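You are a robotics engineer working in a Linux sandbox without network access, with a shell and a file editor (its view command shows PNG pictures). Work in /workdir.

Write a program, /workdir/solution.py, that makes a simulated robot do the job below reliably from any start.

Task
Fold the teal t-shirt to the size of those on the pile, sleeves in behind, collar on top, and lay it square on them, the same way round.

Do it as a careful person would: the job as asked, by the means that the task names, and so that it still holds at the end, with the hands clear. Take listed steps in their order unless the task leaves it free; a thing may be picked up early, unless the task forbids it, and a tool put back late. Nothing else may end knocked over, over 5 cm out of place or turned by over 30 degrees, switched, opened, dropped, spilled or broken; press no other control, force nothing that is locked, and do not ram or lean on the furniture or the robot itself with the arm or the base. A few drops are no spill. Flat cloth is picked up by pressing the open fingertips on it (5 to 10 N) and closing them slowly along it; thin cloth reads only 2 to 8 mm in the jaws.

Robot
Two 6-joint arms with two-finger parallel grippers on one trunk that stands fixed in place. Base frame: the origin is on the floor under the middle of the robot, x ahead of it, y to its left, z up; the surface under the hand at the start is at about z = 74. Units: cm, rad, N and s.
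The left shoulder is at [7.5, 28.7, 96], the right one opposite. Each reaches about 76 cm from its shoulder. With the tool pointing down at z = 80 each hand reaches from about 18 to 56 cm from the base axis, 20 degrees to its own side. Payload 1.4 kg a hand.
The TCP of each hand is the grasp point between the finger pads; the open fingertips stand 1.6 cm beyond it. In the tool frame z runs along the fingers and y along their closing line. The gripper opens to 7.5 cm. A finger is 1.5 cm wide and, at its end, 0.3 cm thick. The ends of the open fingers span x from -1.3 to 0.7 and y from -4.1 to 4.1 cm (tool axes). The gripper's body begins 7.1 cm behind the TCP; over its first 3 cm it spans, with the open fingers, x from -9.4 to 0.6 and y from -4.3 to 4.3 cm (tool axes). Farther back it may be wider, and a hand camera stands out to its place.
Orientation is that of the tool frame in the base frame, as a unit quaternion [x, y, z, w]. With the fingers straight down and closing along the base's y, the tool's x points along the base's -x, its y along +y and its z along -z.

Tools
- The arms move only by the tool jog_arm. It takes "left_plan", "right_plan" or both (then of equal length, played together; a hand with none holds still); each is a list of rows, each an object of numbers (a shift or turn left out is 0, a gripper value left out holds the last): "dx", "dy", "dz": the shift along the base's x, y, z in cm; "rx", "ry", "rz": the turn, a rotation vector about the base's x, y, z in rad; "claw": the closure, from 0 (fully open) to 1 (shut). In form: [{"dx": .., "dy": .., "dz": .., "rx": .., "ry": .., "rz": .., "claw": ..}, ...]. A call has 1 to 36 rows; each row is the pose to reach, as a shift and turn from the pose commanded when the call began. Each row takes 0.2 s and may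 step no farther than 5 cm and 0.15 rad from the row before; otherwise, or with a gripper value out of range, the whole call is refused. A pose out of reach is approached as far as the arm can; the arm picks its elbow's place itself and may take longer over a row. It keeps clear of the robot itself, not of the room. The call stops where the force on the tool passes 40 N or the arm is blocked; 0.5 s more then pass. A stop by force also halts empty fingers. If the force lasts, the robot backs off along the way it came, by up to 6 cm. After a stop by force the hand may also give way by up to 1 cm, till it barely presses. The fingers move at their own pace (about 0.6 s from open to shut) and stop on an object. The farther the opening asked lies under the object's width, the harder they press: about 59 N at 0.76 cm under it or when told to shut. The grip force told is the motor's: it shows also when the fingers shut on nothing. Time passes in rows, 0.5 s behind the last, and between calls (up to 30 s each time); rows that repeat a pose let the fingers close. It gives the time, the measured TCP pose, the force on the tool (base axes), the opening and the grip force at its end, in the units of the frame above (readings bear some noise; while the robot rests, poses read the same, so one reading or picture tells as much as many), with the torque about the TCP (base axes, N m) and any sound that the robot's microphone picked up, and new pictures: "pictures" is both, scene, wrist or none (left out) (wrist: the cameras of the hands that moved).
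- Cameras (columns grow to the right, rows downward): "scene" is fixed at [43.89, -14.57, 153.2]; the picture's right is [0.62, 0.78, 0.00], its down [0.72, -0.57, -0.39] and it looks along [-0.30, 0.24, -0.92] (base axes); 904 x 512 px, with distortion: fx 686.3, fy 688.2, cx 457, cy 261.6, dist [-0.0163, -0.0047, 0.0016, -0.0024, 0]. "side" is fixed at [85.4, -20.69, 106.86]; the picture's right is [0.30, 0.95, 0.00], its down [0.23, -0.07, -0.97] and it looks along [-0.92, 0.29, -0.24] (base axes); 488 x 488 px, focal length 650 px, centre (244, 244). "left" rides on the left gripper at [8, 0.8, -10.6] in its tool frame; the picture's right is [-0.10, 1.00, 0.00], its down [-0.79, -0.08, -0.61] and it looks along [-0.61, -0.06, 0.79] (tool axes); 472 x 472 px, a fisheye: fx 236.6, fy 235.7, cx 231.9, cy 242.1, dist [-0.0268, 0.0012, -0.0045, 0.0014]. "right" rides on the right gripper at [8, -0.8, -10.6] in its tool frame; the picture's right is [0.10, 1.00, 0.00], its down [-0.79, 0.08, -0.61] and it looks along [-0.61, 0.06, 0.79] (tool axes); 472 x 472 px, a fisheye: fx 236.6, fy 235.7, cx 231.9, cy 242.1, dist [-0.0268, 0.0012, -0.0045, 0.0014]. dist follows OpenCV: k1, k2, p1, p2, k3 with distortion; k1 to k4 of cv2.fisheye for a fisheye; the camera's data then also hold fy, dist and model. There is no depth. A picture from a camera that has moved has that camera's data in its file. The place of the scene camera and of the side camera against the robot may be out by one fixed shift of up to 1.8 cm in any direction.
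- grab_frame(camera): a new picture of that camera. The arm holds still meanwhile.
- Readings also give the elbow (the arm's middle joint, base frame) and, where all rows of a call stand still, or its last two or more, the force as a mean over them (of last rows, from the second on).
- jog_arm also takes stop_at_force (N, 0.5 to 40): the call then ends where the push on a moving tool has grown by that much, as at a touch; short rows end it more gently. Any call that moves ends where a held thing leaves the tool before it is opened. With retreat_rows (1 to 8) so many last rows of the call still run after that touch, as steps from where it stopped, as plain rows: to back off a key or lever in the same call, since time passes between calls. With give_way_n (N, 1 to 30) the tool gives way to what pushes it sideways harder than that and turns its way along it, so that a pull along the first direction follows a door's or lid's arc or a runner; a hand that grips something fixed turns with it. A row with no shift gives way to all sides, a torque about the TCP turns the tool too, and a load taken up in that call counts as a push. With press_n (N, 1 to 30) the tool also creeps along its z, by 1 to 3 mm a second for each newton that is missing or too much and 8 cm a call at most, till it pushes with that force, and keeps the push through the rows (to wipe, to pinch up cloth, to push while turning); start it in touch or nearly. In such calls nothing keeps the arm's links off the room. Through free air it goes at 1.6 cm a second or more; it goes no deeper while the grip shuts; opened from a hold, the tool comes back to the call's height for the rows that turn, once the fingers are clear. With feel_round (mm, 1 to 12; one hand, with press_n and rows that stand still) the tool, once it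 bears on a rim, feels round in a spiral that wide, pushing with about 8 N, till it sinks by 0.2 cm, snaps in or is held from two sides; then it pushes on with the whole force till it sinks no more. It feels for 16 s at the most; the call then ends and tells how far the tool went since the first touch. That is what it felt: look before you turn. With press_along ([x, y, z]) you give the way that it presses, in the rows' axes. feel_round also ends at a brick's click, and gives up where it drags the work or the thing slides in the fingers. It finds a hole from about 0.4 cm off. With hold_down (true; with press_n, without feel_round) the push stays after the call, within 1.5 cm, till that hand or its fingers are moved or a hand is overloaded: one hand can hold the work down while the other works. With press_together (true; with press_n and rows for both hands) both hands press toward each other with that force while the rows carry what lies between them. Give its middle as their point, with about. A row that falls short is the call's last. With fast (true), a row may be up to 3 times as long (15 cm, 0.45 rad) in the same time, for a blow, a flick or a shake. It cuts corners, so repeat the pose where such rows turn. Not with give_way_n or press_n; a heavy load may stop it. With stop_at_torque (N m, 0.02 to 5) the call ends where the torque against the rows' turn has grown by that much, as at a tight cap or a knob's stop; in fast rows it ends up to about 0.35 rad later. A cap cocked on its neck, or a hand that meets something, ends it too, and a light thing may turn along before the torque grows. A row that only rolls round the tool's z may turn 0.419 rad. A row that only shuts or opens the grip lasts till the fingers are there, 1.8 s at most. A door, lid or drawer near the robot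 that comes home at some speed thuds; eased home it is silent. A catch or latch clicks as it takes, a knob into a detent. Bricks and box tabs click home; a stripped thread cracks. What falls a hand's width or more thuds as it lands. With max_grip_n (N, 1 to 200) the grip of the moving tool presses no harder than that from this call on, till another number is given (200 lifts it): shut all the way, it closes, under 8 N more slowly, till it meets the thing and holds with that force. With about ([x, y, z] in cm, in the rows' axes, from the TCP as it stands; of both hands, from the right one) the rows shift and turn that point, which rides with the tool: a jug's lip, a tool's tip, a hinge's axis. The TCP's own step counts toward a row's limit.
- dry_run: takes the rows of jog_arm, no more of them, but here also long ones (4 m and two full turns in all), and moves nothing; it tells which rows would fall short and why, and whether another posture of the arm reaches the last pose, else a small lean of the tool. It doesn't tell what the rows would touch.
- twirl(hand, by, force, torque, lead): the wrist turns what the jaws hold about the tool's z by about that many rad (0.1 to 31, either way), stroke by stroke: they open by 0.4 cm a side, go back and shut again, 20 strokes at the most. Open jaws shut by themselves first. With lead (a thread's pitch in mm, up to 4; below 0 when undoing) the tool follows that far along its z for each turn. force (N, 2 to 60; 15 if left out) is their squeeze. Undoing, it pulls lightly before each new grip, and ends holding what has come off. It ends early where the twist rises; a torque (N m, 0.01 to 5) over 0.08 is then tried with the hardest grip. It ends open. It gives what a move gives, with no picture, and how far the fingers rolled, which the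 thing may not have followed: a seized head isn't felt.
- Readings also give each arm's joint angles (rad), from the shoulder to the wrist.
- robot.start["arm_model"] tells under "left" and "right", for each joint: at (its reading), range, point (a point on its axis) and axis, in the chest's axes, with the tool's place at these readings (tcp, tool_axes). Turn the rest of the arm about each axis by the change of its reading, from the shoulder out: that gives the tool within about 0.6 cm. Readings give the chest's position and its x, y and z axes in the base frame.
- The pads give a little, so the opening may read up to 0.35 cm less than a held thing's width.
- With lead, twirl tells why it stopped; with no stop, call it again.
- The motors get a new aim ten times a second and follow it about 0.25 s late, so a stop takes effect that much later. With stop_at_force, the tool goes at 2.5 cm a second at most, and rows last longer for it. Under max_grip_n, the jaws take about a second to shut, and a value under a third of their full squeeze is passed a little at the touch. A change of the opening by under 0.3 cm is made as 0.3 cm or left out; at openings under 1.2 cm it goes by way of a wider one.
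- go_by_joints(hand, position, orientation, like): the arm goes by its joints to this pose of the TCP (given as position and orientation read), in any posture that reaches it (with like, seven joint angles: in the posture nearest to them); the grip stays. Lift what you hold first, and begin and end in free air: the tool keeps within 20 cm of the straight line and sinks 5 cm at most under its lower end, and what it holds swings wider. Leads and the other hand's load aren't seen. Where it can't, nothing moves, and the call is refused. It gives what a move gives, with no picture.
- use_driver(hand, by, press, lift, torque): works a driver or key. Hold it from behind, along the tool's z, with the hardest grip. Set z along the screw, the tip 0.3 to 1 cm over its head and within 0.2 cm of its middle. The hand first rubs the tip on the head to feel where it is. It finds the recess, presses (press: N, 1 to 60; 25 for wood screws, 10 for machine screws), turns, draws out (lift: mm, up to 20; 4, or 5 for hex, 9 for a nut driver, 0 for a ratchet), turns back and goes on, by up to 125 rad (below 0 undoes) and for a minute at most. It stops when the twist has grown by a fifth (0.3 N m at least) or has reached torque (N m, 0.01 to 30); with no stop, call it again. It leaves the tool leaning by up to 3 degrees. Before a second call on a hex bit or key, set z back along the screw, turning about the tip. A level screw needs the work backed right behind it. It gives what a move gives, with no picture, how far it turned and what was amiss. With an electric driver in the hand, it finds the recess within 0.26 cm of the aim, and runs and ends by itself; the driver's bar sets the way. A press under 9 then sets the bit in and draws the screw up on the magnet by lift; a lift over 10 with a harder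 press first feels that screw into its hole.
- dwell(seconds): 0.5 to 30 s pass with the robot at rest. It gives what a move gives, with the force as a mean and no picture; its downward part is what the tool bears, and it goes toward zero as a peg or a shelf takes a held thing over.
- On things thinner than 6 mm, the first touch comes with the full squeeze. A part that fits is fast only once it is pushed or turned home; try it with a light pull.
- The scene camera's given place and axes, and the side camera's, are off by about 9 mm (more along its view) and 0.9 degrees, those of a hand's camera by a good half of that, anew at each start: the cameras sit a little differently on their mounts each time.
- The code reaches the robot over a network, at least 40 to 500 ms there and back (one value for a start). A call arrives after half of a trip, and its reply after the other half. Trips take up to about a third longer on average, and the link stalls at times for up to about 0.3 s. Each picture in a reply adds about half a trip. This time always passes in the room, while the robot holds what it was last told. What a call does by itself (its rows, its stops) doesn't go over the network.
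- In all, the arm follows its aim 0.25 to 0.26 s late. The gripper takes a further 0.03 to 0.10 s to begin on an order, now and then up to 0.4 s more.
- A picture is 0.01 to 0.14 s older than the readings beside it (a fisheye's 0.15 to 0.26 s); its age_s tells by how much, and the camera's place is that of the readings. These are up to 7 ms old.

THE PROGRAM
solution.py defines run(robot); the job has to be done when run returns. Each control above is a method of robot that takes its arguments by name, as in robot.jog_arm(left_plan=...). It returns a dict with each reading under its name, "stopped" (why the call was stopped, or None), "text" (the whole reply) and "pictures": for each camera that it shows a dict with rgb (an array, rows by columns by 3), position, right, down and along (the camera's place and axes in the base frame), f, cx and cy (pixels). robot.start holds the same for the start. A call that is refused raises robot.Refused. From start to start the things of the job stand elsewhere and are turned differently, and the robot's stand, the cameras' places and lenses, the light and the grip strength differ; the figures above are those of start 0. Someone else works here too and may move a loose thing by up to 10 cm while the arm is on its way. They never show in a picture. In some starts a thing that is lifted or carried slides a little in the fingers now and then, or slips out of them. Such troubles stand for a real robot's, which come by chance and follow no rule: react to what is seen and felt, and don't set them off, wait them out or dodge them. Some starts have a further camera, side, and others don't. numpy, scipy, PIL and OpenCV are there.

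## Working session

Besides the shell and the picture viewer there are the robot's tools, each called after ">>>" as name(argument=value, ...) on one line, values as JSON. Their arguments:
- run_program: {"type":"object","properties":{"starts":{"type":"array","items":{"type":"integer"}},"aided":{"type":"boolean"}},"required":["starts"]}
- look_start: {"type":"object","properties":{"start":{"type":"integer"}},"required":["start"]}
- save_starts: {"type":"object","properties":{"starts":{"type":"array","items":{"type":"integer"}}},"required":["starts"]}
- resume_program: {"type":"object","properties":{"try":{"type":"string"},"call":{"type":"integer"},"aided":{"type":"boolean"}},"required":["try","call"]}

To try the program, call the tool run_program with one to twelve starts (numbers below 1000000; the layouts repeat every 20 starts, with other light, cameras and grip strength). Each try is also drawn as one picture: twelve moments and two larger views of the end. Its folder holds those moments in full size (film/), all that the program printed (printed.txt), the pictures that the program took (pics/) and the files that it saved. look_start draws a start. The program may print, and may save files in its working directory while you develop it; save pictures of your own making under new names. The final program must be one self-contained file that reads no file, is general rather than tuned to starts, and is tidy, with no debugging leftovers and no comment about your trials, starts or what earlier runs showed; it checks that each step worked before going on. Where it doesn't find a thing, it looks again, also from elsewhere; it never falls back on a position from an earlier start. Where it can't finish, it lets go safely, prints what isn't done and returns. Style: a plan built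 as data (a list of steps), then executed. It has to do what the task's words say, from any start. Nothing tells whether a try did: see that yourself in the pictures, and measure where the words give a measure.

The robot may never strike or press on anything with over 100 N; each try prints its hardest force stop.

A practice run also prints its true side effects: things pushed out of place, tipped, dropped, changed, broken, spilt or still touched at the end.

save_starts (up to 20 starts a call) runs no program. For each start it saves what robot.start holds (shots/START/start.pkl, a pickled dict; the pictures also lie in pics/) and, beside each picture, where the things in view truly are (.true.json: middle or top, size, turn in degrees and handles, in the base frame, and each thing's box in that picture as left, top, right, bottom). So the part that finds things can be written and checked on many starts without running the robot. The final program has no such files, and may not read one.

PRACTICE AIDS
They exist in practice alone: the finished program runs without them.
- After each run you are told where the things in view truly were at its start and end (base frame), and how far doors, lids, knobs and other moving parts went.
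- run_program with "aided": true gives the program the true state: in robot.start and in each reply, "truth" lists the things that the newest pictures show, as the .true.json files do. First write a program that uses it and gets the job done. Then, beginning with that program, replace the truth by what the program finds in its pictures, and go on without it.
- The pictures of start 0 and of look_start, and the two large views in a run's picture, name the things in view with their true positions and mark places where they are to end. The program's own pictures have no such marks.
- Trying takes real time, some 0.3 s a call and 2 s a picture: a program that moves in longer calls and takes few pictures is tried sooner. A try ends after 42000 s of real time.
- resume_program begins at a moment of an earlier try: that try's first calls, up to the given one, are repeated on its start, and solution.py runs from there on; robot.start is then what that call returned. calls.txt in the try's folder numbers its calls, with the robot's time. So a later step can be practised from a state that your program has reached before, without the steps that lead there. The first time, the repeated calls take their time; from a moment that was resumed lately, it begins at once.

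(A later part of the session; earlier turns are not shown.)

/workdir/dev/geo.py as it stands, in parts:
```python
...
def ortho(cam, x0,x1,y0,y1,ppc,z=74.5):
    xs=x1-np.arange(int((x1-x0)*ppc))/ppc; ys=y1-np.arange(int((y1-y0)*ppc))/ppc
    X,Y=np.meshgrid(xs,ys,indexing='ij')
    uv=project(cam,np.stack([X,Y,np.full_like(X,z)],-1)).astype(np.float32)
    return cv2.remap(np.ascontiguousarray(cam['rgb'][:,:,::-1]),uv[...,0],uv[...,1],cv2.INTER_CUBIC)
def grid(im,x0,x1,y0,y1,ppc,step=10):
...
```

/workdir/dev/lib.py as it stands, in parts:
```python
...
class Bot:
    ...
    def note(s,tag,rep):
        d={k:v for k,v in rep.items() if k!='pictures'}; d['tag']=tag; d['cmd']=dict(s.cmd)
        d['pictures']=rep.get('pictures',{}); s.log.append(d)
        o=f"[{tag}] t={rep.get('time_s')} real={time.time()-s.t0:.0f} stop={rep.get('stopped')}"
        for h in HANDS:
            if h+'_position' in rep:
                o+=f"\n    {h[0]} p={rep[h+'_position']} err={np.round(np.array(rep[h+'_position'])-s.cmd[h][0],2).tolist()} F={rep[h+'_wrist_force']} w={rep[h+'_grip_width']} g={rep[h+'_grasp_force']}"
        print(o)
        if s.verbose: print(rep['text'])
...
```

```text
    l p=[32.67, 34.37, 95.17] err=[0.67, -1.63, -1.83] F=[3.1, -1.1, 0.7] w=7.47 g=0.0
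    r p=[38.19, -3.07, 100.11] err=[-0.81, -1.07, -1.89] F=[-4.2, -3.6, -2.2] w=7.51 g=0.2
   TRUTH  [[39.3, 28.7, 74.2], [48.1, 23.4, 75.5], [29.9, 21.2, 74.1], [24.0, 10.4, 65.0]] [39.2, 6.7, 74.2] 0.33 79.8

start 158: the program ran to its end; ended at 89 s after 21 calls; force stops 0; side effects: none; picture: runs/005_start158/film.png
truly, at the start (base frame, cm): teal t-shirt middle [46.9, 3.5, 75.2], its own corners (two of the hem, then the upper outer ends) [[50.9, 21.6, 75.1], [47.0, 18.0, 74.2], [60.2, 10.7, 74.8], [50.2, -5.7, 74.6]], the middle of its top edge [51.6, -13.6, 74.2], 47% lying open; folded yellow t-shirt middle [41.9, -34.5, 77.1], turned -84.0 degrees; folded white t-shirt middle [41.9, -33.8, 75.0], turned -86.0 degrees
truly, at the end (base frame, cm): teal t-shirt middle [38.3, -2.6, 74.6], its own corners (two of the hem, then the upper outer ends) [[31.6, 20.2, 75.1], [40.4, 17.4, 74.9], [58.5, -14.2, 74.5], [37.4, -11.5, 76.2]], the middle of its top edge [35.7, -21.7, 74.2], 67% lying open
288636450147 20.1778823452484
[over2] t=58.3 real=1153 stop=None
    l p=[52.36, 18.21, 81.83] err=[0.38, -0.48, -0.17] F=[-4.1, 0.6, 0.0] w=4.49 g=0.1
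    r p=[55.07, -17.08, 80.63] err=[-2.09, -2.17, -1.37] F=[-4.6, -0.3, 0.0] w=4.96 g=0.0
[pinch2] t=67.2 real=1346 stop=None
    l p=[52.84, 17.93, 75.77] err=[0.86, -0.76, 1.65] F=[1.9, 0.8, 10.4] w=0.2 g=21.0
    r p=[56.48, -16.42, 75.78] err=[-0.68, -1.51, 1.66] F=[-3.7, -0.9, 9.3] w=0.03 g=0.5
[fold2] t=70.5 real=1414 stop=None
    l p=[41.65, 17.63, 76.42] err=[-0.14, -0.66, -1.08] F=[3.0, -0.7, -0.4] w=0.2 g=20.7
    r p=[37.76, -17.31, 76.88] err=[-1.46, -1.71, -0.92] F=[0.2, -0.1, 1.1] w=0.03 g=0.1
   TRUTH  [[32.7, 20.5, 75.1], [41.6, 17.3, 74.6], [58.9, -14.4, 74.5], [38.2, -11.4, 75.5]] [37.5, -21.1, 74.2] 0.68 76.9
[release] t=73.2 real=1475 stop=None
    l p=[38.71, 17.46, 85.54] err=[0.42, -0.83, -1.96] F=[0.3, 0.7, -1.7] w=3.47 g=0.0
    r p=[35.45, -17.49, 84.85] err=[-1.77, -1.89, -2.95] F=[-1.1, -0.4, -2.4] w=3.5 g=0.1
[look] t=76.5 real=1487 stop=None
    l p=[32.39, 34.5, 95.11] err=[0.39, -1.5, -1.89] F=[1.0, 0.0, -1.5] w=7.51 g=0.0
    r p=[37.59, -3.97, 100.64] err=[-1.41, -1.97, -1.36] F=[-4.2, -3.4, -2.5] w=7.51 g=0.1
   TRUTH  [[31.6, 20.2, 75.1], [40.4, 17.4, 74.9], [58.5, -14.2, 74.5], [37.4, -11.5, 76.2]] [35.7, -21.7, 74.2] 0.67 76.9
[over3] t=78.8 real=1494 stop=None
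    l p=[30.5, 23.09, 86.65] err=[0.85, 3.96, 4.65] F=[0.6, -0.2, 1.2] w=5.61 g=0.1
    r p=[40.15, 10.09, 87.18] err=[-2.84, -8.25, 5.18] F=[0.4, 0.4, 1.7] w=6.39 g=0.2
[pinch3] t=82.9 real=1505 stop=None
    l p=[30.86, 23.01, 78.6] err=[1.21, 3.88, 4.48] F=[0.2, 0.1, 2.2] w=0.0 g=39.8
    r p=[40.53, 10.63, 79.75] err=[-2.46, -7.71, 5.63] F=[-0.5, 0.1, 1.0] w=0.0 g=39.8
[fold3] t=84.1 real=1511 stop=None
    l p=[30.5, 22.73, 78.71] err=[-0.45, 37.38, -0.09] F=[0.7, 0.4, -1.7] w=0.0 g=39.6
    r p=[40.54, 10.26, 79.81] err=[-3.7, 24.39, 1.01] F=[1.5, 1.2, -0.4] w=0.0 g=39.3
[release] t=87.0 real=1518 stop=None
    l p=[31.06, 19.17, 88.27] err=[-0.03, 37.32, -0.53] F=[-0.5, 0.0, -1.7] w=3.5 g=0.0
    r p=[40.58, 6.21, 89.02] err=[-3.8, 23.84, 0.22] F=[0.4, 0.1, -1.3] w=3.54 g=0.1
[look] t=88.7 real=1524 stop=None
    l p=[31.09, 38.31, 91.73] err=[-0.91, 2.31, -5.27] F=[-0.9, -1.3, -0.8] w=5.0 g=0.1
    r p=[38.96, 11.77, 95.79] err=[-0.04, 13.77, -6.21] F=[-2.5, -3.7, -0.3] w=4.96 g=0.0
   TRUTH  [[31.6, 20.2, 75.1], [40.4, 17.4, 74.9], [58.5, -14.2, 74.5], [37.4, -11.5, 76.2]] [35.7, -21.7, 74.2] 0.67 76.9

start 178: the program ran to its end; ended at 76 s after 17 calls; force stops 1, the hardest at 40 N; side effects: none; picture: runs/005_start178/film.png
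truly, at the start (base frame, cm): teal t-shirt middle [46.9, 3.5, 75.2], its own corners (two of the hem, then the upper outer ends) [[50.9, 21.6, 75.1], [47.0, 18.0, 74.2], [60.2, 10.7, 74.8], [50.2, -5.7, 74.6]], the middle of its top edge [51.6, -13.6, 74.2], 47% lying open; folded yellow t-shirt middle [41.9, -34.5, 77.1], turned -84.0 degrees; folded white t-shirt middle [41.9, -33.8, 75.0], turned -86.0 degrees
truly, at the end (base frame, cm): teal t-shirt middle [34.5, 2.6, 75.2], its own corners (two of the hem, then the upper outer ends) [[27.5, 22.9, 74.2], [37.8, 19.1, 75.8], [37.7, -1.1, 74.9], [34.7, -4.5, 76.6]], the middle of its top edge [38.2, 2.6, 77.0], 40% lying open; folded yellow t-shirt middle [41.9, -34.5, 77.1], turned -84.0 degrees; folded white t-shirt middle [41.9, -33.8, 75.0], turned -86.0 degrees
 -13.87, 80.86] err=[-1.84, -2.28, -1.14] F=[-5.4, -1.6, 0.7] w=5.04 g=0.1
[pinch2] t=51.0 real=1163 stop=None
    l p=[51.81, 16.88, 75.77] err=[0.57, -0.79, 1.65] F=[-3.1, 2.3, 7.3] w=0.4 g=15.8
    r p=[57.64, -13.08, 75.86] err=[-0.69, -1.49, 1.74] F=[-4.5, -0.4, 9.0] w=0.17 g=52.2
[fold2] t=55.0 real=1262 stop=None
    l p=[41.26, 17.25, 76.68] err=[0.21, -0.74, -0.82] F=[2.6, -0.2, 0.4] w=0.38 g=15.5
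    r p=[30.5, -12.34, 76.67] err=[-1.6, -1.59, -1.13] F=[-0.1, -0.8, 1.3] w=0.17 g=52.0
   TRUTH  [[31.0, 22.3, 76.1], [41.3, 18.7, 75.0], [31.9, -13.1, 75.0], [38.0, -10.0, 74.7]] [36.5, -20.8, 74.2] 0.5 78.6
[release] t=58.1 real=1338 stop=None
    l p=[38.01, 17.01, 85.5] err=[0.46, -0.98, -2.0] F=[-0.4, 0.3, -1.8] w=3.44 g=0.0
    r p=[28.54, -12.63, 84.88] err=[-1.56, -1.88, -2.92] F=[-0.9, 0.0, -2.0] w=3.46 g=0.1
[look] t=61.6 real=1349 stop=None
    l p=[32.28, 34.51, 95.0] err=[0.28, -1.49, -2.0] F=[0.1, 0.1, -2.2] w=7.5 g=0.0
    r p=[37.19, -3.4, 100.74] err=[-1.81, -1.4, -1.26] F=[-4.4, -2.0, -3.1] w=7.46 g=0.2
   TRUTH  [[29.6, 21.7, 76.0], [37.4, 19.3, 75.8], [31.4, -13.3, 76.4], [37.7, -10.1, 74.7]] [36.2, -20.8, 74.2] 0.49 77.9
[over3] t=65.4 real=1359 stop=None
    l p=[27.98, -20.67, 81.82] err=[0.73, -1.59, -0.18] F=[-0.5, 3.9, -1.5] w=5.5 g=0.0
    r p=[39.2, -21.97, 81.22] err=[-1.84, -2.45, -0.78] F=[-0.9, 0.3, 2.2] w=5.46 g=0.0
[pinch3] t=67.5 real=1382 stop=stopped in row 4 (right hand): the force on the tool passed its limit at 40 N (the readings are from after the stop); the commanded pose is now the measured one
    l p=[27.39, -19.67, 76.62] err=[0.14, -0.59, 2.5] F=[0.2, 1.4, 2.8] w=5.48 g=0.0
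    r p=[39.44, -21.53, 75.71] err=[-1.6, -2.01, 1.59] F=[0.4, 0.5, 6.0] w=5.46 g=0.1
[fold3] t=70.4 real=1484 stop=None
    l p=[27.92, -2.36, 90.59] err=[-0.53, -20.76, 11.79] F=[2.3, -0.1, 0.5] w=0.23 g=52.2
    r p=[41.68, -3.69, 90.78] err=[-0.57, -21.65, 11.98] F=[-1.6, -3.2, -1.9] w=0.17 g=51.9
[release] t=73.6 real=1558 stop=None
    l p=[27.87, 1.29, 99.77] err=[-0.69, -20.61, 10.97] F=[-1.9, 0.8, -1.4] w=3.46 g=0.1
    r p=[42.33, -0.15, 102.08] err=[-0.03, -21.6, 13.28] F=[-3.9, -4.2, -2.8] w=3.46 g=0.0
[look] t=74.9 real=1564 stop=None
    l p=[29.22, 4.88, 102.43] err=[-2.78, -31.12, 5.43] F=[0.2, -0.1, -1.6] w=4.85 g=0.1
    r p=[41.06, -3.5, 103.35] err=[2.06, -1.5, 1.35] F=[-3.3, -1.9, -2.3] w=4.85 g=0.0
   TRUTH  [[27.5, 22.9, 74.2], [37.8, 19.1, 75.8], [37.7, -1.1, 74.9], [34.7, -4.5, 76.6]] [38.2, 2.6, 77.0] 0.4 78.5

start 198: the program ran to its end; ended at 73 s after 17 calls; force stops 0; side effects: none; picture: runs/005_start198/film.png
truly, at the start (base frame, cm): teal t-shirt middle [46.9, 3.5, 75.2], its own corners (two of the hem, then the upper outer ends) [[50.9, 21.6, 75.1], [47.0, 18.0, 74.2], [60.2, 10.7, 74.8], [50.2, -5.7, 74.6]], the middle of its top edge [51.6, -13.6, 74.2], 47% lying open; folded yellow t-shirt middle [41.9, -34.5, 77.1], turned -84.0 degrees; folded white t-shirt middle [41.9, -33.8, 75.0], turned -86.0 degrees
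truly, at the end (base frame, cm): teal t-shirt middle [34.8, -6.6, 75.5], its own corners (two of the hem, then the upper outer ends) [[30.6, -8.5, 78.9], [35.9, -17.1, 76.5], [29.9, -6.7, 75.5], [37.0, -8.9, 74.7]], the middle of its top edge [35.3, -18.0, 74.2], 26% lying open; folded yellow t-shirt middle [41.9, -34.5, 77.1], turned -84.0 degrees; folded white t-shirt middle [41.9, -33.8, 75.0], turned -86.0 degrees
6 24.422405387532432
[over2] t=37.1 real=867 stop=None
    l p=[51.09, 17.91, 81.86] err=[0.14, -0.77, -0.14] F=[-4.4, 0.9, 0.5] w=4.47 g=0.0
    r p=[57.27, -12.27, 80.84] err=[-1.25, -2.18, -1.16] F=[-4.9, -0.8, 0.2] w=4.9 g=0.0
[pinch2] t=45.8 real=1071 stop=None
    l p=[51.53, 17.68, 75.78] err=[0.58, -1.0, 1.66] F=[0.9, 0.6, 8.3] w=0.23 g=51.8
    r p=[57.89, -11.5, 75.9] err=[-0.63, -1.41, 1.78] F=[-3.4, -1.5, 9.3] w=0.13 g=51.6
[fold2] t=49.3 real=1176 stop=None
    l p=[40.95, 18.07, 76.68] err=[0.19, -0.81, -0.82] F=[1.8, -1.3, 0.5] w=0.23 g=52.2
    r p=[30.68, -11.37, 76.55] err=[-1.4, -1.79, -1.25] F=[-1.1, -0.1, 2.9] w=0.09 g=52.2
   TRUTH  [[31.2, 22.9, 76.0], [42.0, 20.0, 75.8], [31.7, -11.1, 75.0], [37.8, -10.6, 74.8]] [37.1, -19.7, 74.2] 0.51 78.4
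[release] t=51.9 real=1248 stop=None
    l p=[37.82, 17.99, 85.58] err=[0.56, -0.89, -1.92] F=[-0.3, 0.5, -1.9] w=3.52 g=0.1
    r p=[28.34, -11.63, 84.67] err=[-1.74, -2.05, -3.13] F=[-0.9, 0.3, -1.7] w=3.51 g=0.0
[look] t=55.3 real=1267 stop=None
    l p=[32.36, 34.46, 95.16] err=[0.36, -1.54, -1.84] F=[0.5, -0.3, -1.3] w=7.5 g=0.1
    r p=[37.0, -3.73, 100.43] err=[-2.0, -1.73, -1.57] F=[-4.6, -3.6, -3.4] w=7.5 g=0.0
   TRUTH  [[29.0, 22.3, 75.4], [38.2, 20.9, 75.9], [30.9, -10.4, 76.2], [37.3, -10.7, 74.7]] [36.4, -19.8, 74.2] 0.5 77.5
[over3] t=58.3 real=1275 stop=None
    l p=[34.35, 19.42, 81.36] err=[-0.63, -0.87, -0.64] F=[-3.6, 1.7, -0.4] w=5.89 g=0.0
    r p=[29.93, -40.26, 95.16] err=[-2.07, -2.26, -1.84] F=[0.9, -0.9, 1.3] w=7.5 g=0.0
[pinch3] t=63.3 real=1360 stop=None
    l p=[35.24, 18.83, 75.6] err=[0.26, -1.46, 1.48] F=[-0.3, -0.3, 15.1] w=0.42 g=52.1
    r p=[29.91, -40.27, 95.13] err=[-2.09, -2.27, -1.87] F=[0.4, -0.7, 1.1] w=7.5 g=0.0
[fold3] t=67.4 real=1481 stop=None
    l p=[34.63, -14.03, 79.55] err=[0.29, -1.03, 0.75] F=[0.7, -0.6, 1.4] w=0.42 g=52.1
    r p=[29.9, -40.27, 95.11] err=[-2.1, -2.27, -1.89] F=[0.5, 0.1, 0.8] w=7.5 g=0.1
[release] t=69.5 real=1535 stop=None
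    l p=[34.73, -17.69, 80.73] err=[0.46, -1.19, -8.07] F=[-0.7, 3.0, 0.2] w=3.49 g=0.1
    r p=[29.89, -40.26, 95.11] err=[-2.11, -2.26, -1.89] F=[1.2, 0.0, 0.4] w=7.5 g=0.1
[look] t=72.6 real=1581 stop=None
    l p=[31.84, 35.35, 87.7] err=[-0.16, -0.65, -9.3] F=[-0.8, -0.2, -1.7] w=7.48 g=0.0
    r p=[37.37, -3.51, 100.26] err=[-1.63, -1.51, -1.74] F=[-4.0, -4.1, -2.8] w=7.5 g=0.1
   TRUTH  [[30.6, -8.5, 78.9], [35.9, -17.1, 76.5], [29.9, -6.7, 75.5], [37.0, -8.9, 74.7]] [35.3, -18.0, 74.2] 0.26 80.2

start 218: the program ran to its end; ended at 67 s after 17 calls; force stops 1, the hardest at 40 N; side effects: none; picture: runs/005_start218/film.png
truly, at the start (base frame, cm): teal t-shirt middle [46.9, 3.5, 75.2], its own corners (two of the hem, then the upper outer ends) [[50.9, 21.6, 75.1], [47.0, 18.0, 74.2], [60.2, 10.7, 74.8], [50.2, -5.7, 74.6]], the middle of its top edge [51.6, -13.6, 74.2], 47% lying open; folded yellow t-shirt middle [41.9, -34.5, 77.1], turned -84.0 degrees; folded white t-shirt middle [41.9, -33.8, 75.0], turned -86.0 degrees
truly, at the end (base frame, cm): teal t-shirt middle [35.6, 8.6, 75.8], its own corners (two of the hem, then the upper outer ends) [[35.7, 23.0, 75.1], [37.0, 19.8, 76.2], [38.5, 6.5, 76.3], [37.7, 6.2, 76.8]], the middle of its top edge [38.2, 18.1, 76.0], 25% lying open; folded yellow t-shirt middle [41.9, -34.5, 77.1], turned -84.0 degrees; folded white t-shirt middle [41.9, -33.8, 75.0], turned -86.0 degrees
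53.23, -10.74, 81.02] err=[-2.11, -2.12, -0.98] F=[-3.1, -1.1, 0.4] w=4.92 g=0.1
[pinch2] t=44.4 real=1044 stop=None
    l p=[50.79, 18.48, 75.78] err=[0.61, -0.76, 1.66] F=[-1.6, 2.5, 9.2] w=0.37 g=19.4
    r p=[54.65, -9.91, 75.92] err=[-0.69, -1.29, 1.8] F=[-2.7, -0.9, 10.9] w=0.44 g=52.5
[fold2] t=47.5 real=1143 stop=None
    l p=[39.9, 18.12, 76.99] err=[-0.09, -0.54, -0.51] F=[2.9, 0.3, 0.7] w=0.37 g=18.7
    r p=[36.65, -11.07, 77.09] err=[-1.34, -1.47, -0.71] F=[0.3, 0.5, 2.5] w=0.44 g=52.0
   TRUTH  [[35.5, 22.4, 75.5], [39.9, 19.0, 75.4], [36.9, -11.4, 74.7], [39.3, -8.3, 75.0]] [38.2, -20.4, 74.2] 0.46 77.5
[release] t=50.1 real=1222 stop=None
    l p=[36.92, 17.8, 85.51] err=[0.43, -0.86, -1.99] F=[0.1, -0.1, -2.0] w=3.51 g=0.1
    r p=[34.43, -11.61, 84.61] err=[-1.56, -2.01, -3.19] F=[0.2, 0.4, -2.1] w=3.48 g=0.1
[look] t=53.4 real=1234 stop=None
    l p=[32.38, 34.39, 95.39] err=[0.38, -1.61, -1.61] F=[-0.1, -0.1, -1.6] w=7.44 g=0.1
    r p=[37.22, -3.5, 100.69] err=[-1.78, -1.5, -1.31] F=[-5.6, -3.8, -3.0] w=7.51 g=0.1
   TRUTH  [[34.8, 21.9, 75.1], [36.7, 19.0, 76.5], [35.6, -11.3, 75.0], [38.0, -8.4, 74.9]] [36.5, -20.5, 74.2] 0.46 77.5
[over3] t=56.1 real=1241 stop=None
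    l p=[32.36, 34.39, 95.44] err=[0.36, -1.61, -1.56] F=[-1.3, 0.8, -2.5] w=7.44 g=0.0
    r p=[35.14, -20.99, 81.16] err=[-1.18, -1.89, -0.84] F=[0.4, 0.4, 1.2] w=5.92 g=0.0
[pinch3] t=57.7 real=1260 stop=stopped in row 4 (right hand): the force on the tool passed its limit at 40 N (the readings are from after the stop); the commanded pose is now the measured one
    l p=[32.44, 34.35, 95.41] err=[0.44, -1.65, -1.59] F=[-0.2, -0.1, -0.6] w=7.44 g=0.0
    r p=[34.62, -21.07, 75.65] err=[-1.7, -1.97, 1.53] F=[1.4, -1.2, 5.2] w=5.92 g=0.0
[fold3] t=61.9 real=1355 stop=None
    l p=[32.44, 34.34, 95.41] err=[0.44, -1.66, -1.59] F=[0.0, -0.4, -0.7] w=7.44 g=0.0
    r p=[33.96, 17.87, 79.29] err=[-0.24, -0.47, 0.49] F=[0.1, 0.7, 0.5] w=0.15 g=51.7
[release] t=64.5 real=1414 stop=None
    l p=[32.44, 34.35, 95.42] err=[0.44, -1.65, -1.58] F=[0.4, 0.6, 0.0] w=7.44 g=0.2
    r p=[34.27, 21.74, 86.38] err=[0.27, -0.09, -2.42] F=[0.5, -0.7, -2.0] w=3.55 g=0.1
[look] t=66.4 real=1434 stop=None
    l p=[32.44, 34.34, 95.42] err=[0.44, -1.66, -1.58] F=[-0.5, 0.9, 0.3] w=7.44 g=0.0
    r p=[38.56, 1.51, 99.59] err=[-0.44, 3.51, -2.41] F=[-2.9, -2.8, -2.4] w=7.51 g=0.1
   TRUTH  [[35.7, 23.0, 75.1], [37.0, 19.8, 76.2], [38.5, 6.5, 76.3], [37.7, 6.2, 76.8]] [38.2, 18.1, 76.0] 0.25 79.7

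start 238: the program ran to its end; ended at 53 s after 17 calls; force stops 0; side effects: none; picture: runs/005_start238/film.png
truly, at the start (base frame, cm): teal t-shirt middle [46.9, 3.5, 75.2], its own corners (two of the hem, then the upper outer ends) [[50.9, 21.6, 75.1], [47.0, 18.0, 74.2], [60.2, 10.7, 74.8], [50.2, -5.7, 74.6]], the middle of its top edge [51.6, -13.6, 74.2], 47% lying open; folded yellow t-shirt middle [41.9, -34.5, 77.1], turned -84.0 degrees; folded white t-shirt middle [41.9, -33.8, 75.0], turned -86.0 degrees
truly, at the end (base frame, cm): teal t-shirt middle [36.1, -0.4, 74.9], its own corners (two of the hem, then the upper outer ends) [[33.2, 22.8, 75.9], [39.0, 19.9, 75.4], [37.4, -10.9, 75.0], [34.9, -7.5, 74.7]], the middle of its top edge [36.3, -20.2, 74.2], 44% lying open
p s,t 9.73327871190428 18.02867952780769
[over2] t=28.2 real=616 stop=None
    l p=[52.43, 18.2, 81.78] err=[0.44, -0.58, -0.22] F=[-4.3, 1.7, -0.2] w=4.53 g=0.0
    r p=[51.54, -11.48, 79.49] err=[-1.97, -1.98, -2.51] F=[-3.5, -0.7, 0.8] w=4.99 g=0.1
[pinch2] t=37.6 real=934 stop=None
    l p=[52.47, 18.03, 75.77] err=[0.48, -0.75, 1.65] F=[-0.8, 0.4, 9.1] w=0.37 g=17.8
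    r p=[53.87, -10.08, 75.85] err=[0.36, -0.58, 1.73] F=[-4.9, -2.6, 12.6] w=0.47 g=16.6
[fold2] t=39.7 real=1010 stop=None
    l p=[41.55, 18.33, 76.6] err=[-0.24, -0.53, -0.9] F=[1.8, 0.2, 1.0] w=0.37 g=17.9
    r p=[39.39, -10.34, 76.89] err=[-0.46, -0.94, -0.91] F=[0.8, 0.2, 2.3] w=0.47 g=15.0
   TRUTH  [[34.1, 23.3, 75.8], [41.9, 20.4, 75.1], [39.6, -10.8, 74.5], [36.3, -7.4, 74.6]] [38.1, -20.0, 74.2] 0.45 78.2
[release] t=42.2 real=1096 stop=None
    l p=[38.7, 18.12, 85.54] err=[0.41, -0.74, -1.96] F=[0.6, 0.6, -2.2] w=3.44 g=0.0
    r p=[37.05, -11.12, 83.91] err=[-0.8, -1.72, -3.89] F=[-0.5, 0.5, -2.1] w=3.47 g=0.0
[look] t=45.4 real=1117 stop=None
    l p=[32.29, 34.52, 94.96] err=[0.29, -1.48, -2.04] F=[0.7, 0.4, -1.9] w=7.47 g=0.1
    r p=[38.38, -3.46, 100.08] err=[-0.62, -1.46, -1.92] F=[-3.0, -3.0, -1.4] w=7.47 g=0.1
   TRUTH  [[33.2, 22.8, 75.9], [39.0, 19.9, 75.4], [37.4, -10.9, 75.0], [34.9, -7.5, 74.7]] [36.3, -20.2, 74.2] 0.44 78.0
[over3] t=47.4 real=1124 stop=None
    l p=[30.8, 24.24, 86.87] err=[1.1, 3.99, 4.87] F=[-0.1, 0.8, 0.7] w=5.64 g=0.1
    r p=[40.84, 10.83, 86.68] err=[-2.15, -8.02, 4.68] F=[0.8, 0.1, 2.0] w=6.51 g=0.1
[pinch3] t=48.4 real=1129 stop=None
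    l p=[30.62, 24.23, 84.32] err=[0.92, 3.98, 10.2] F=[0.1, 0.3, 0.3] w=5.02 g=0.0
    r p=[41.3, 11.31, 86.72] err=[-1.69, -7.54, 12.6] F=[-0.4, 0.9, 1.7] w=6.01 g=0.0
[fold3] t=49.5 real=1135 stop=None
    l p=[30.68, 23.07, 85.81] err=[1.23, 36.62, 7.01] F=[-1.0, 0.8, -1.4] w=0.0 g=38.4
    r p=[40.76, 9.87, 87.24] err=[-1.99, 23.52, 8.44] F=[0.4, 0.6, -2.7] w=0.0 g=40.7
[release] t=52.0 real=1141 stop=None
    l p=[31.24, 19.12, 95.72] err=[1.82, 36.17, 6.92] F=[0.1, 0.2, -1.5] w=3.47 g=0.2
    r p=[41.69, 6.47, 99.63] err=[-1.03, 23.62, 10.83] F=[-2.9, -1.4, -2.3] w=3.53 g=0.0
[look] t=53.0 real=1147 stop=None
    l p=[31.6, 28.21, 97.39] err=[-0.4, -7.79, 0.39] F=[0.8, 0.1, -1.7] w=4.19 g=0.1
    r p=[40.93, 8.14, 101.7] err=[1.93, 10.14, -0.3] F=[-2.2, -2.6, -2.8] w=4.22 g=0.1
   TRUTH  [[33.2, 22.8, 75.9], [39.0, 19.9, 75.4], [37.4, -10.9, 75.0], [34.9, -7.5, 74.7]] [36.3, -20.2, 74.2] 0.44 78.0
```

```bash
cd /workdir; ls -l --time-style=full-iso runs/005*/log.pkl
```

```text
-rw-r--r-- 1 agent agent 23715347 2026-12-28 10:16:58.861544560 +0000 runs/005_start118/log.pkl
-rw-r--r-- 1 agent agent 16196864 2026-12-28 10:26:50.565572847 +0000 runs/005_start138/log.pkl
-rw-r--r-- 1 agent agent 27791741 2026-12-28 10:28:47.829578453 +0000 runs/005_start158/log.pkl
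-rw-r--r-- 1 agent agent 23716631 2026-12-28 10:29:27.341580342 +0000 runs/005_start178/log.pkl
-rw-r--r-- 1 agent agent 22376431 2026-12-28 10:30:10.321582397 +0000 runs/005_start18/log.pkl
-rw-r--r-- 1 agent agent 22376117 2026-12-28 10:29:41.585581023 +0000 runs/005_start198/log.pkl
-rw-r--r-- 1 agent agent 21706843 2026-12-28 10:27:13.077573923 +0000 runs/005_start218/log.pkl
-rw-r--r-- 1 agent agent 23714030 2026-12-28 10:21:49.989558478 +0000 runs/005_start238/log.pkl
-rw-r--r-- 1 agent agent 21706252 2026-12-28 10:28:58.601578968 +0000 runs/005_start38/log.pkl
-rw-r--r-- 1 agent agent 23714974 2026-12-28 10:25:41.401569541 +0000 runs/005_start58/log.pkl
-rw-r--r-- 1 agent agent 22376674 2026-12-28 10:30:10.485582404 +0000 runs/005_start78/log.pkl
-rw-r--r-- 1 agent agent 21706358 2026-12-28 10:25:42.833569609 +0000 runs/005_start98/log.pkl
```

```bash
cd /workdir; cat > dev/notes.py <<'E'
import sys,pickle,glob,re
for d in sys.argv[1:]:
    L=pickle.load(open(glob.glob(f'runs/{d}')[0]+'/log.pkl','rb')); print(d)
    for r in L:
        n=[l for l in r['text'].split('\n') if not re.match(r'(time_s|left_|right_|chest|left joints|right joints|taken)',l)]
        if n: print('  ',r['tag'],r.get('time_s'),' | '.join(n)[:330])
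E
python3 dev/notes.py 005_start18 005_start58 005_start178
cat > dev/looks.py <<'E'
import sys; sys.path.insert(0,'dev')
from geo import *
import glob
# looks.py out run nth cols [B]
out,run,nth,cols=sys.argv[1],sys.argv[2],int(sys.argv[3]),int(sys.argv[4]); ims=[]
a=list(map(float,(sys.argv[5] if len(sys.argv)>5 else '20,64,-27,28,8.5,74.6').split(','))); B=a[:5]
for d in sorted(glob.glob(f'runs/{run}_*'),key=lambda d:int(d.split('start')[-1])):
    L=[r for r in pickle.load(open(d+'/log.pkl','rb')) if r['tag']=='look']
    if nth>=len(L): continue
    im=ortho(L[nth]['pictures']['right'],*B,z=a[5]); im=np.clip((im/255.)**0.8*255*1.1,0,255).astype(np.uint8); im=grid(im,*B,step=10)
    cv2.putText(im,d.split('start')[-1],(30,18),0,0.6,(255,0,0),2); ims.append(im)
while len(ims)%cols: ims.append(np.zeros_like(ims[0]))
cv2.imwrite(out,np.vstack([np.hstack(ims[i:i+cols]) for i in range(0,len(ims),cols)]),[1,88])
E
python3 dev/looks.py view/a.jpg 005 0 4;  python3 dev/looks.py view/b.jpg 005 1 4 20,52,-27,28,8.5,75;  python3 dev/looks.py view/c.jpg 005 -1 4 20,52,-27,28,8.5,76
```

```text
005_start18
   look 27.3 right hand out of reach, approached as far as the arm can: row 11 (row 11: joint 4 at its end (1 is at the shoulder); short by 0.9 cm and 0.052 rad)
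   release 68.1 left hand out of reach, approached as far as the arm can: row 5 (row 5: the arm can't take that pose from this posture; short by 1.1 cm and 0.0 rad)
005_start58
   look 27.9 right hand out of reach, approached as far as the arm can: row 11 (row 11: joint 4 at its end (1 is at the shoulder); short by 0.9 cm and 0.052 rad)
   over3 55.7 stops so far: 1 | stopped in row 7 (left hand): the arm was blocked (arm near the other arm); the commanded pose is now the measured one
   pinch3 56.9 left hand out of reach, approached as far as the arm can: row 3 (row 3: the arm would meet the other arm; short by 1.1 cm and 0.017 rad) | right hand out of reach, approached as far as the arm can: row 3 (row 3: the arm would meet the other arm; short by 0.9 cm and 0.017 rad) | stops so far: 1
   fold3 58.3 left hand out of reach, approached as far as the arm can: row 1 (row 1: the arm would meet the other arm; short by 2.2 cm and 0.0 rad) | stops so far: 1
   release 60.0 right hand out of reach, approached as far as the arm can: row 5 (row 5: the arm would meet the other arm; short by 1.2 cm and 0.0 rad) | stops so far: 1
   look 61.6 right hand out of reach, approached as far as the arm can: row 4 (row 4: the arm can't take that pose from this posture; short by 0.8 cm and 0.035 rad) | stops so far: 1
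005_start178
   look 34.0 right hand out of reach, approached as far as the arm can: row 11 (row 11: joint 4 at its end (1 is at the shoulder); short by 1.0 cm and 0.052 rad)
   pinch3 67.5 stops so far: 1, the hardest at 40 N | stopped in row 4 (right hand): the force on the tool passed its limit at 40 N (the readings are from after the stop); the commanded pose is now the measured one
   fold3 70.4 right hand out of reach, approached as far as the arm can: row 8 (row 8: the arm would meet the other arm; short by 0.6 cm and 0.0 rad) | stops so far: 1, the hardest at 40 N
   release 73.6 stops so far: 1, the hardest at 40 N
   look 74.9 right hand out of reach, approached as far as the arm can: row 2 (row 2: joint 4 at its end (1 is at the shoulder); short by 4.5 cm and 0.105 rad) | stops so far: 1, the hardest at 40 N
```

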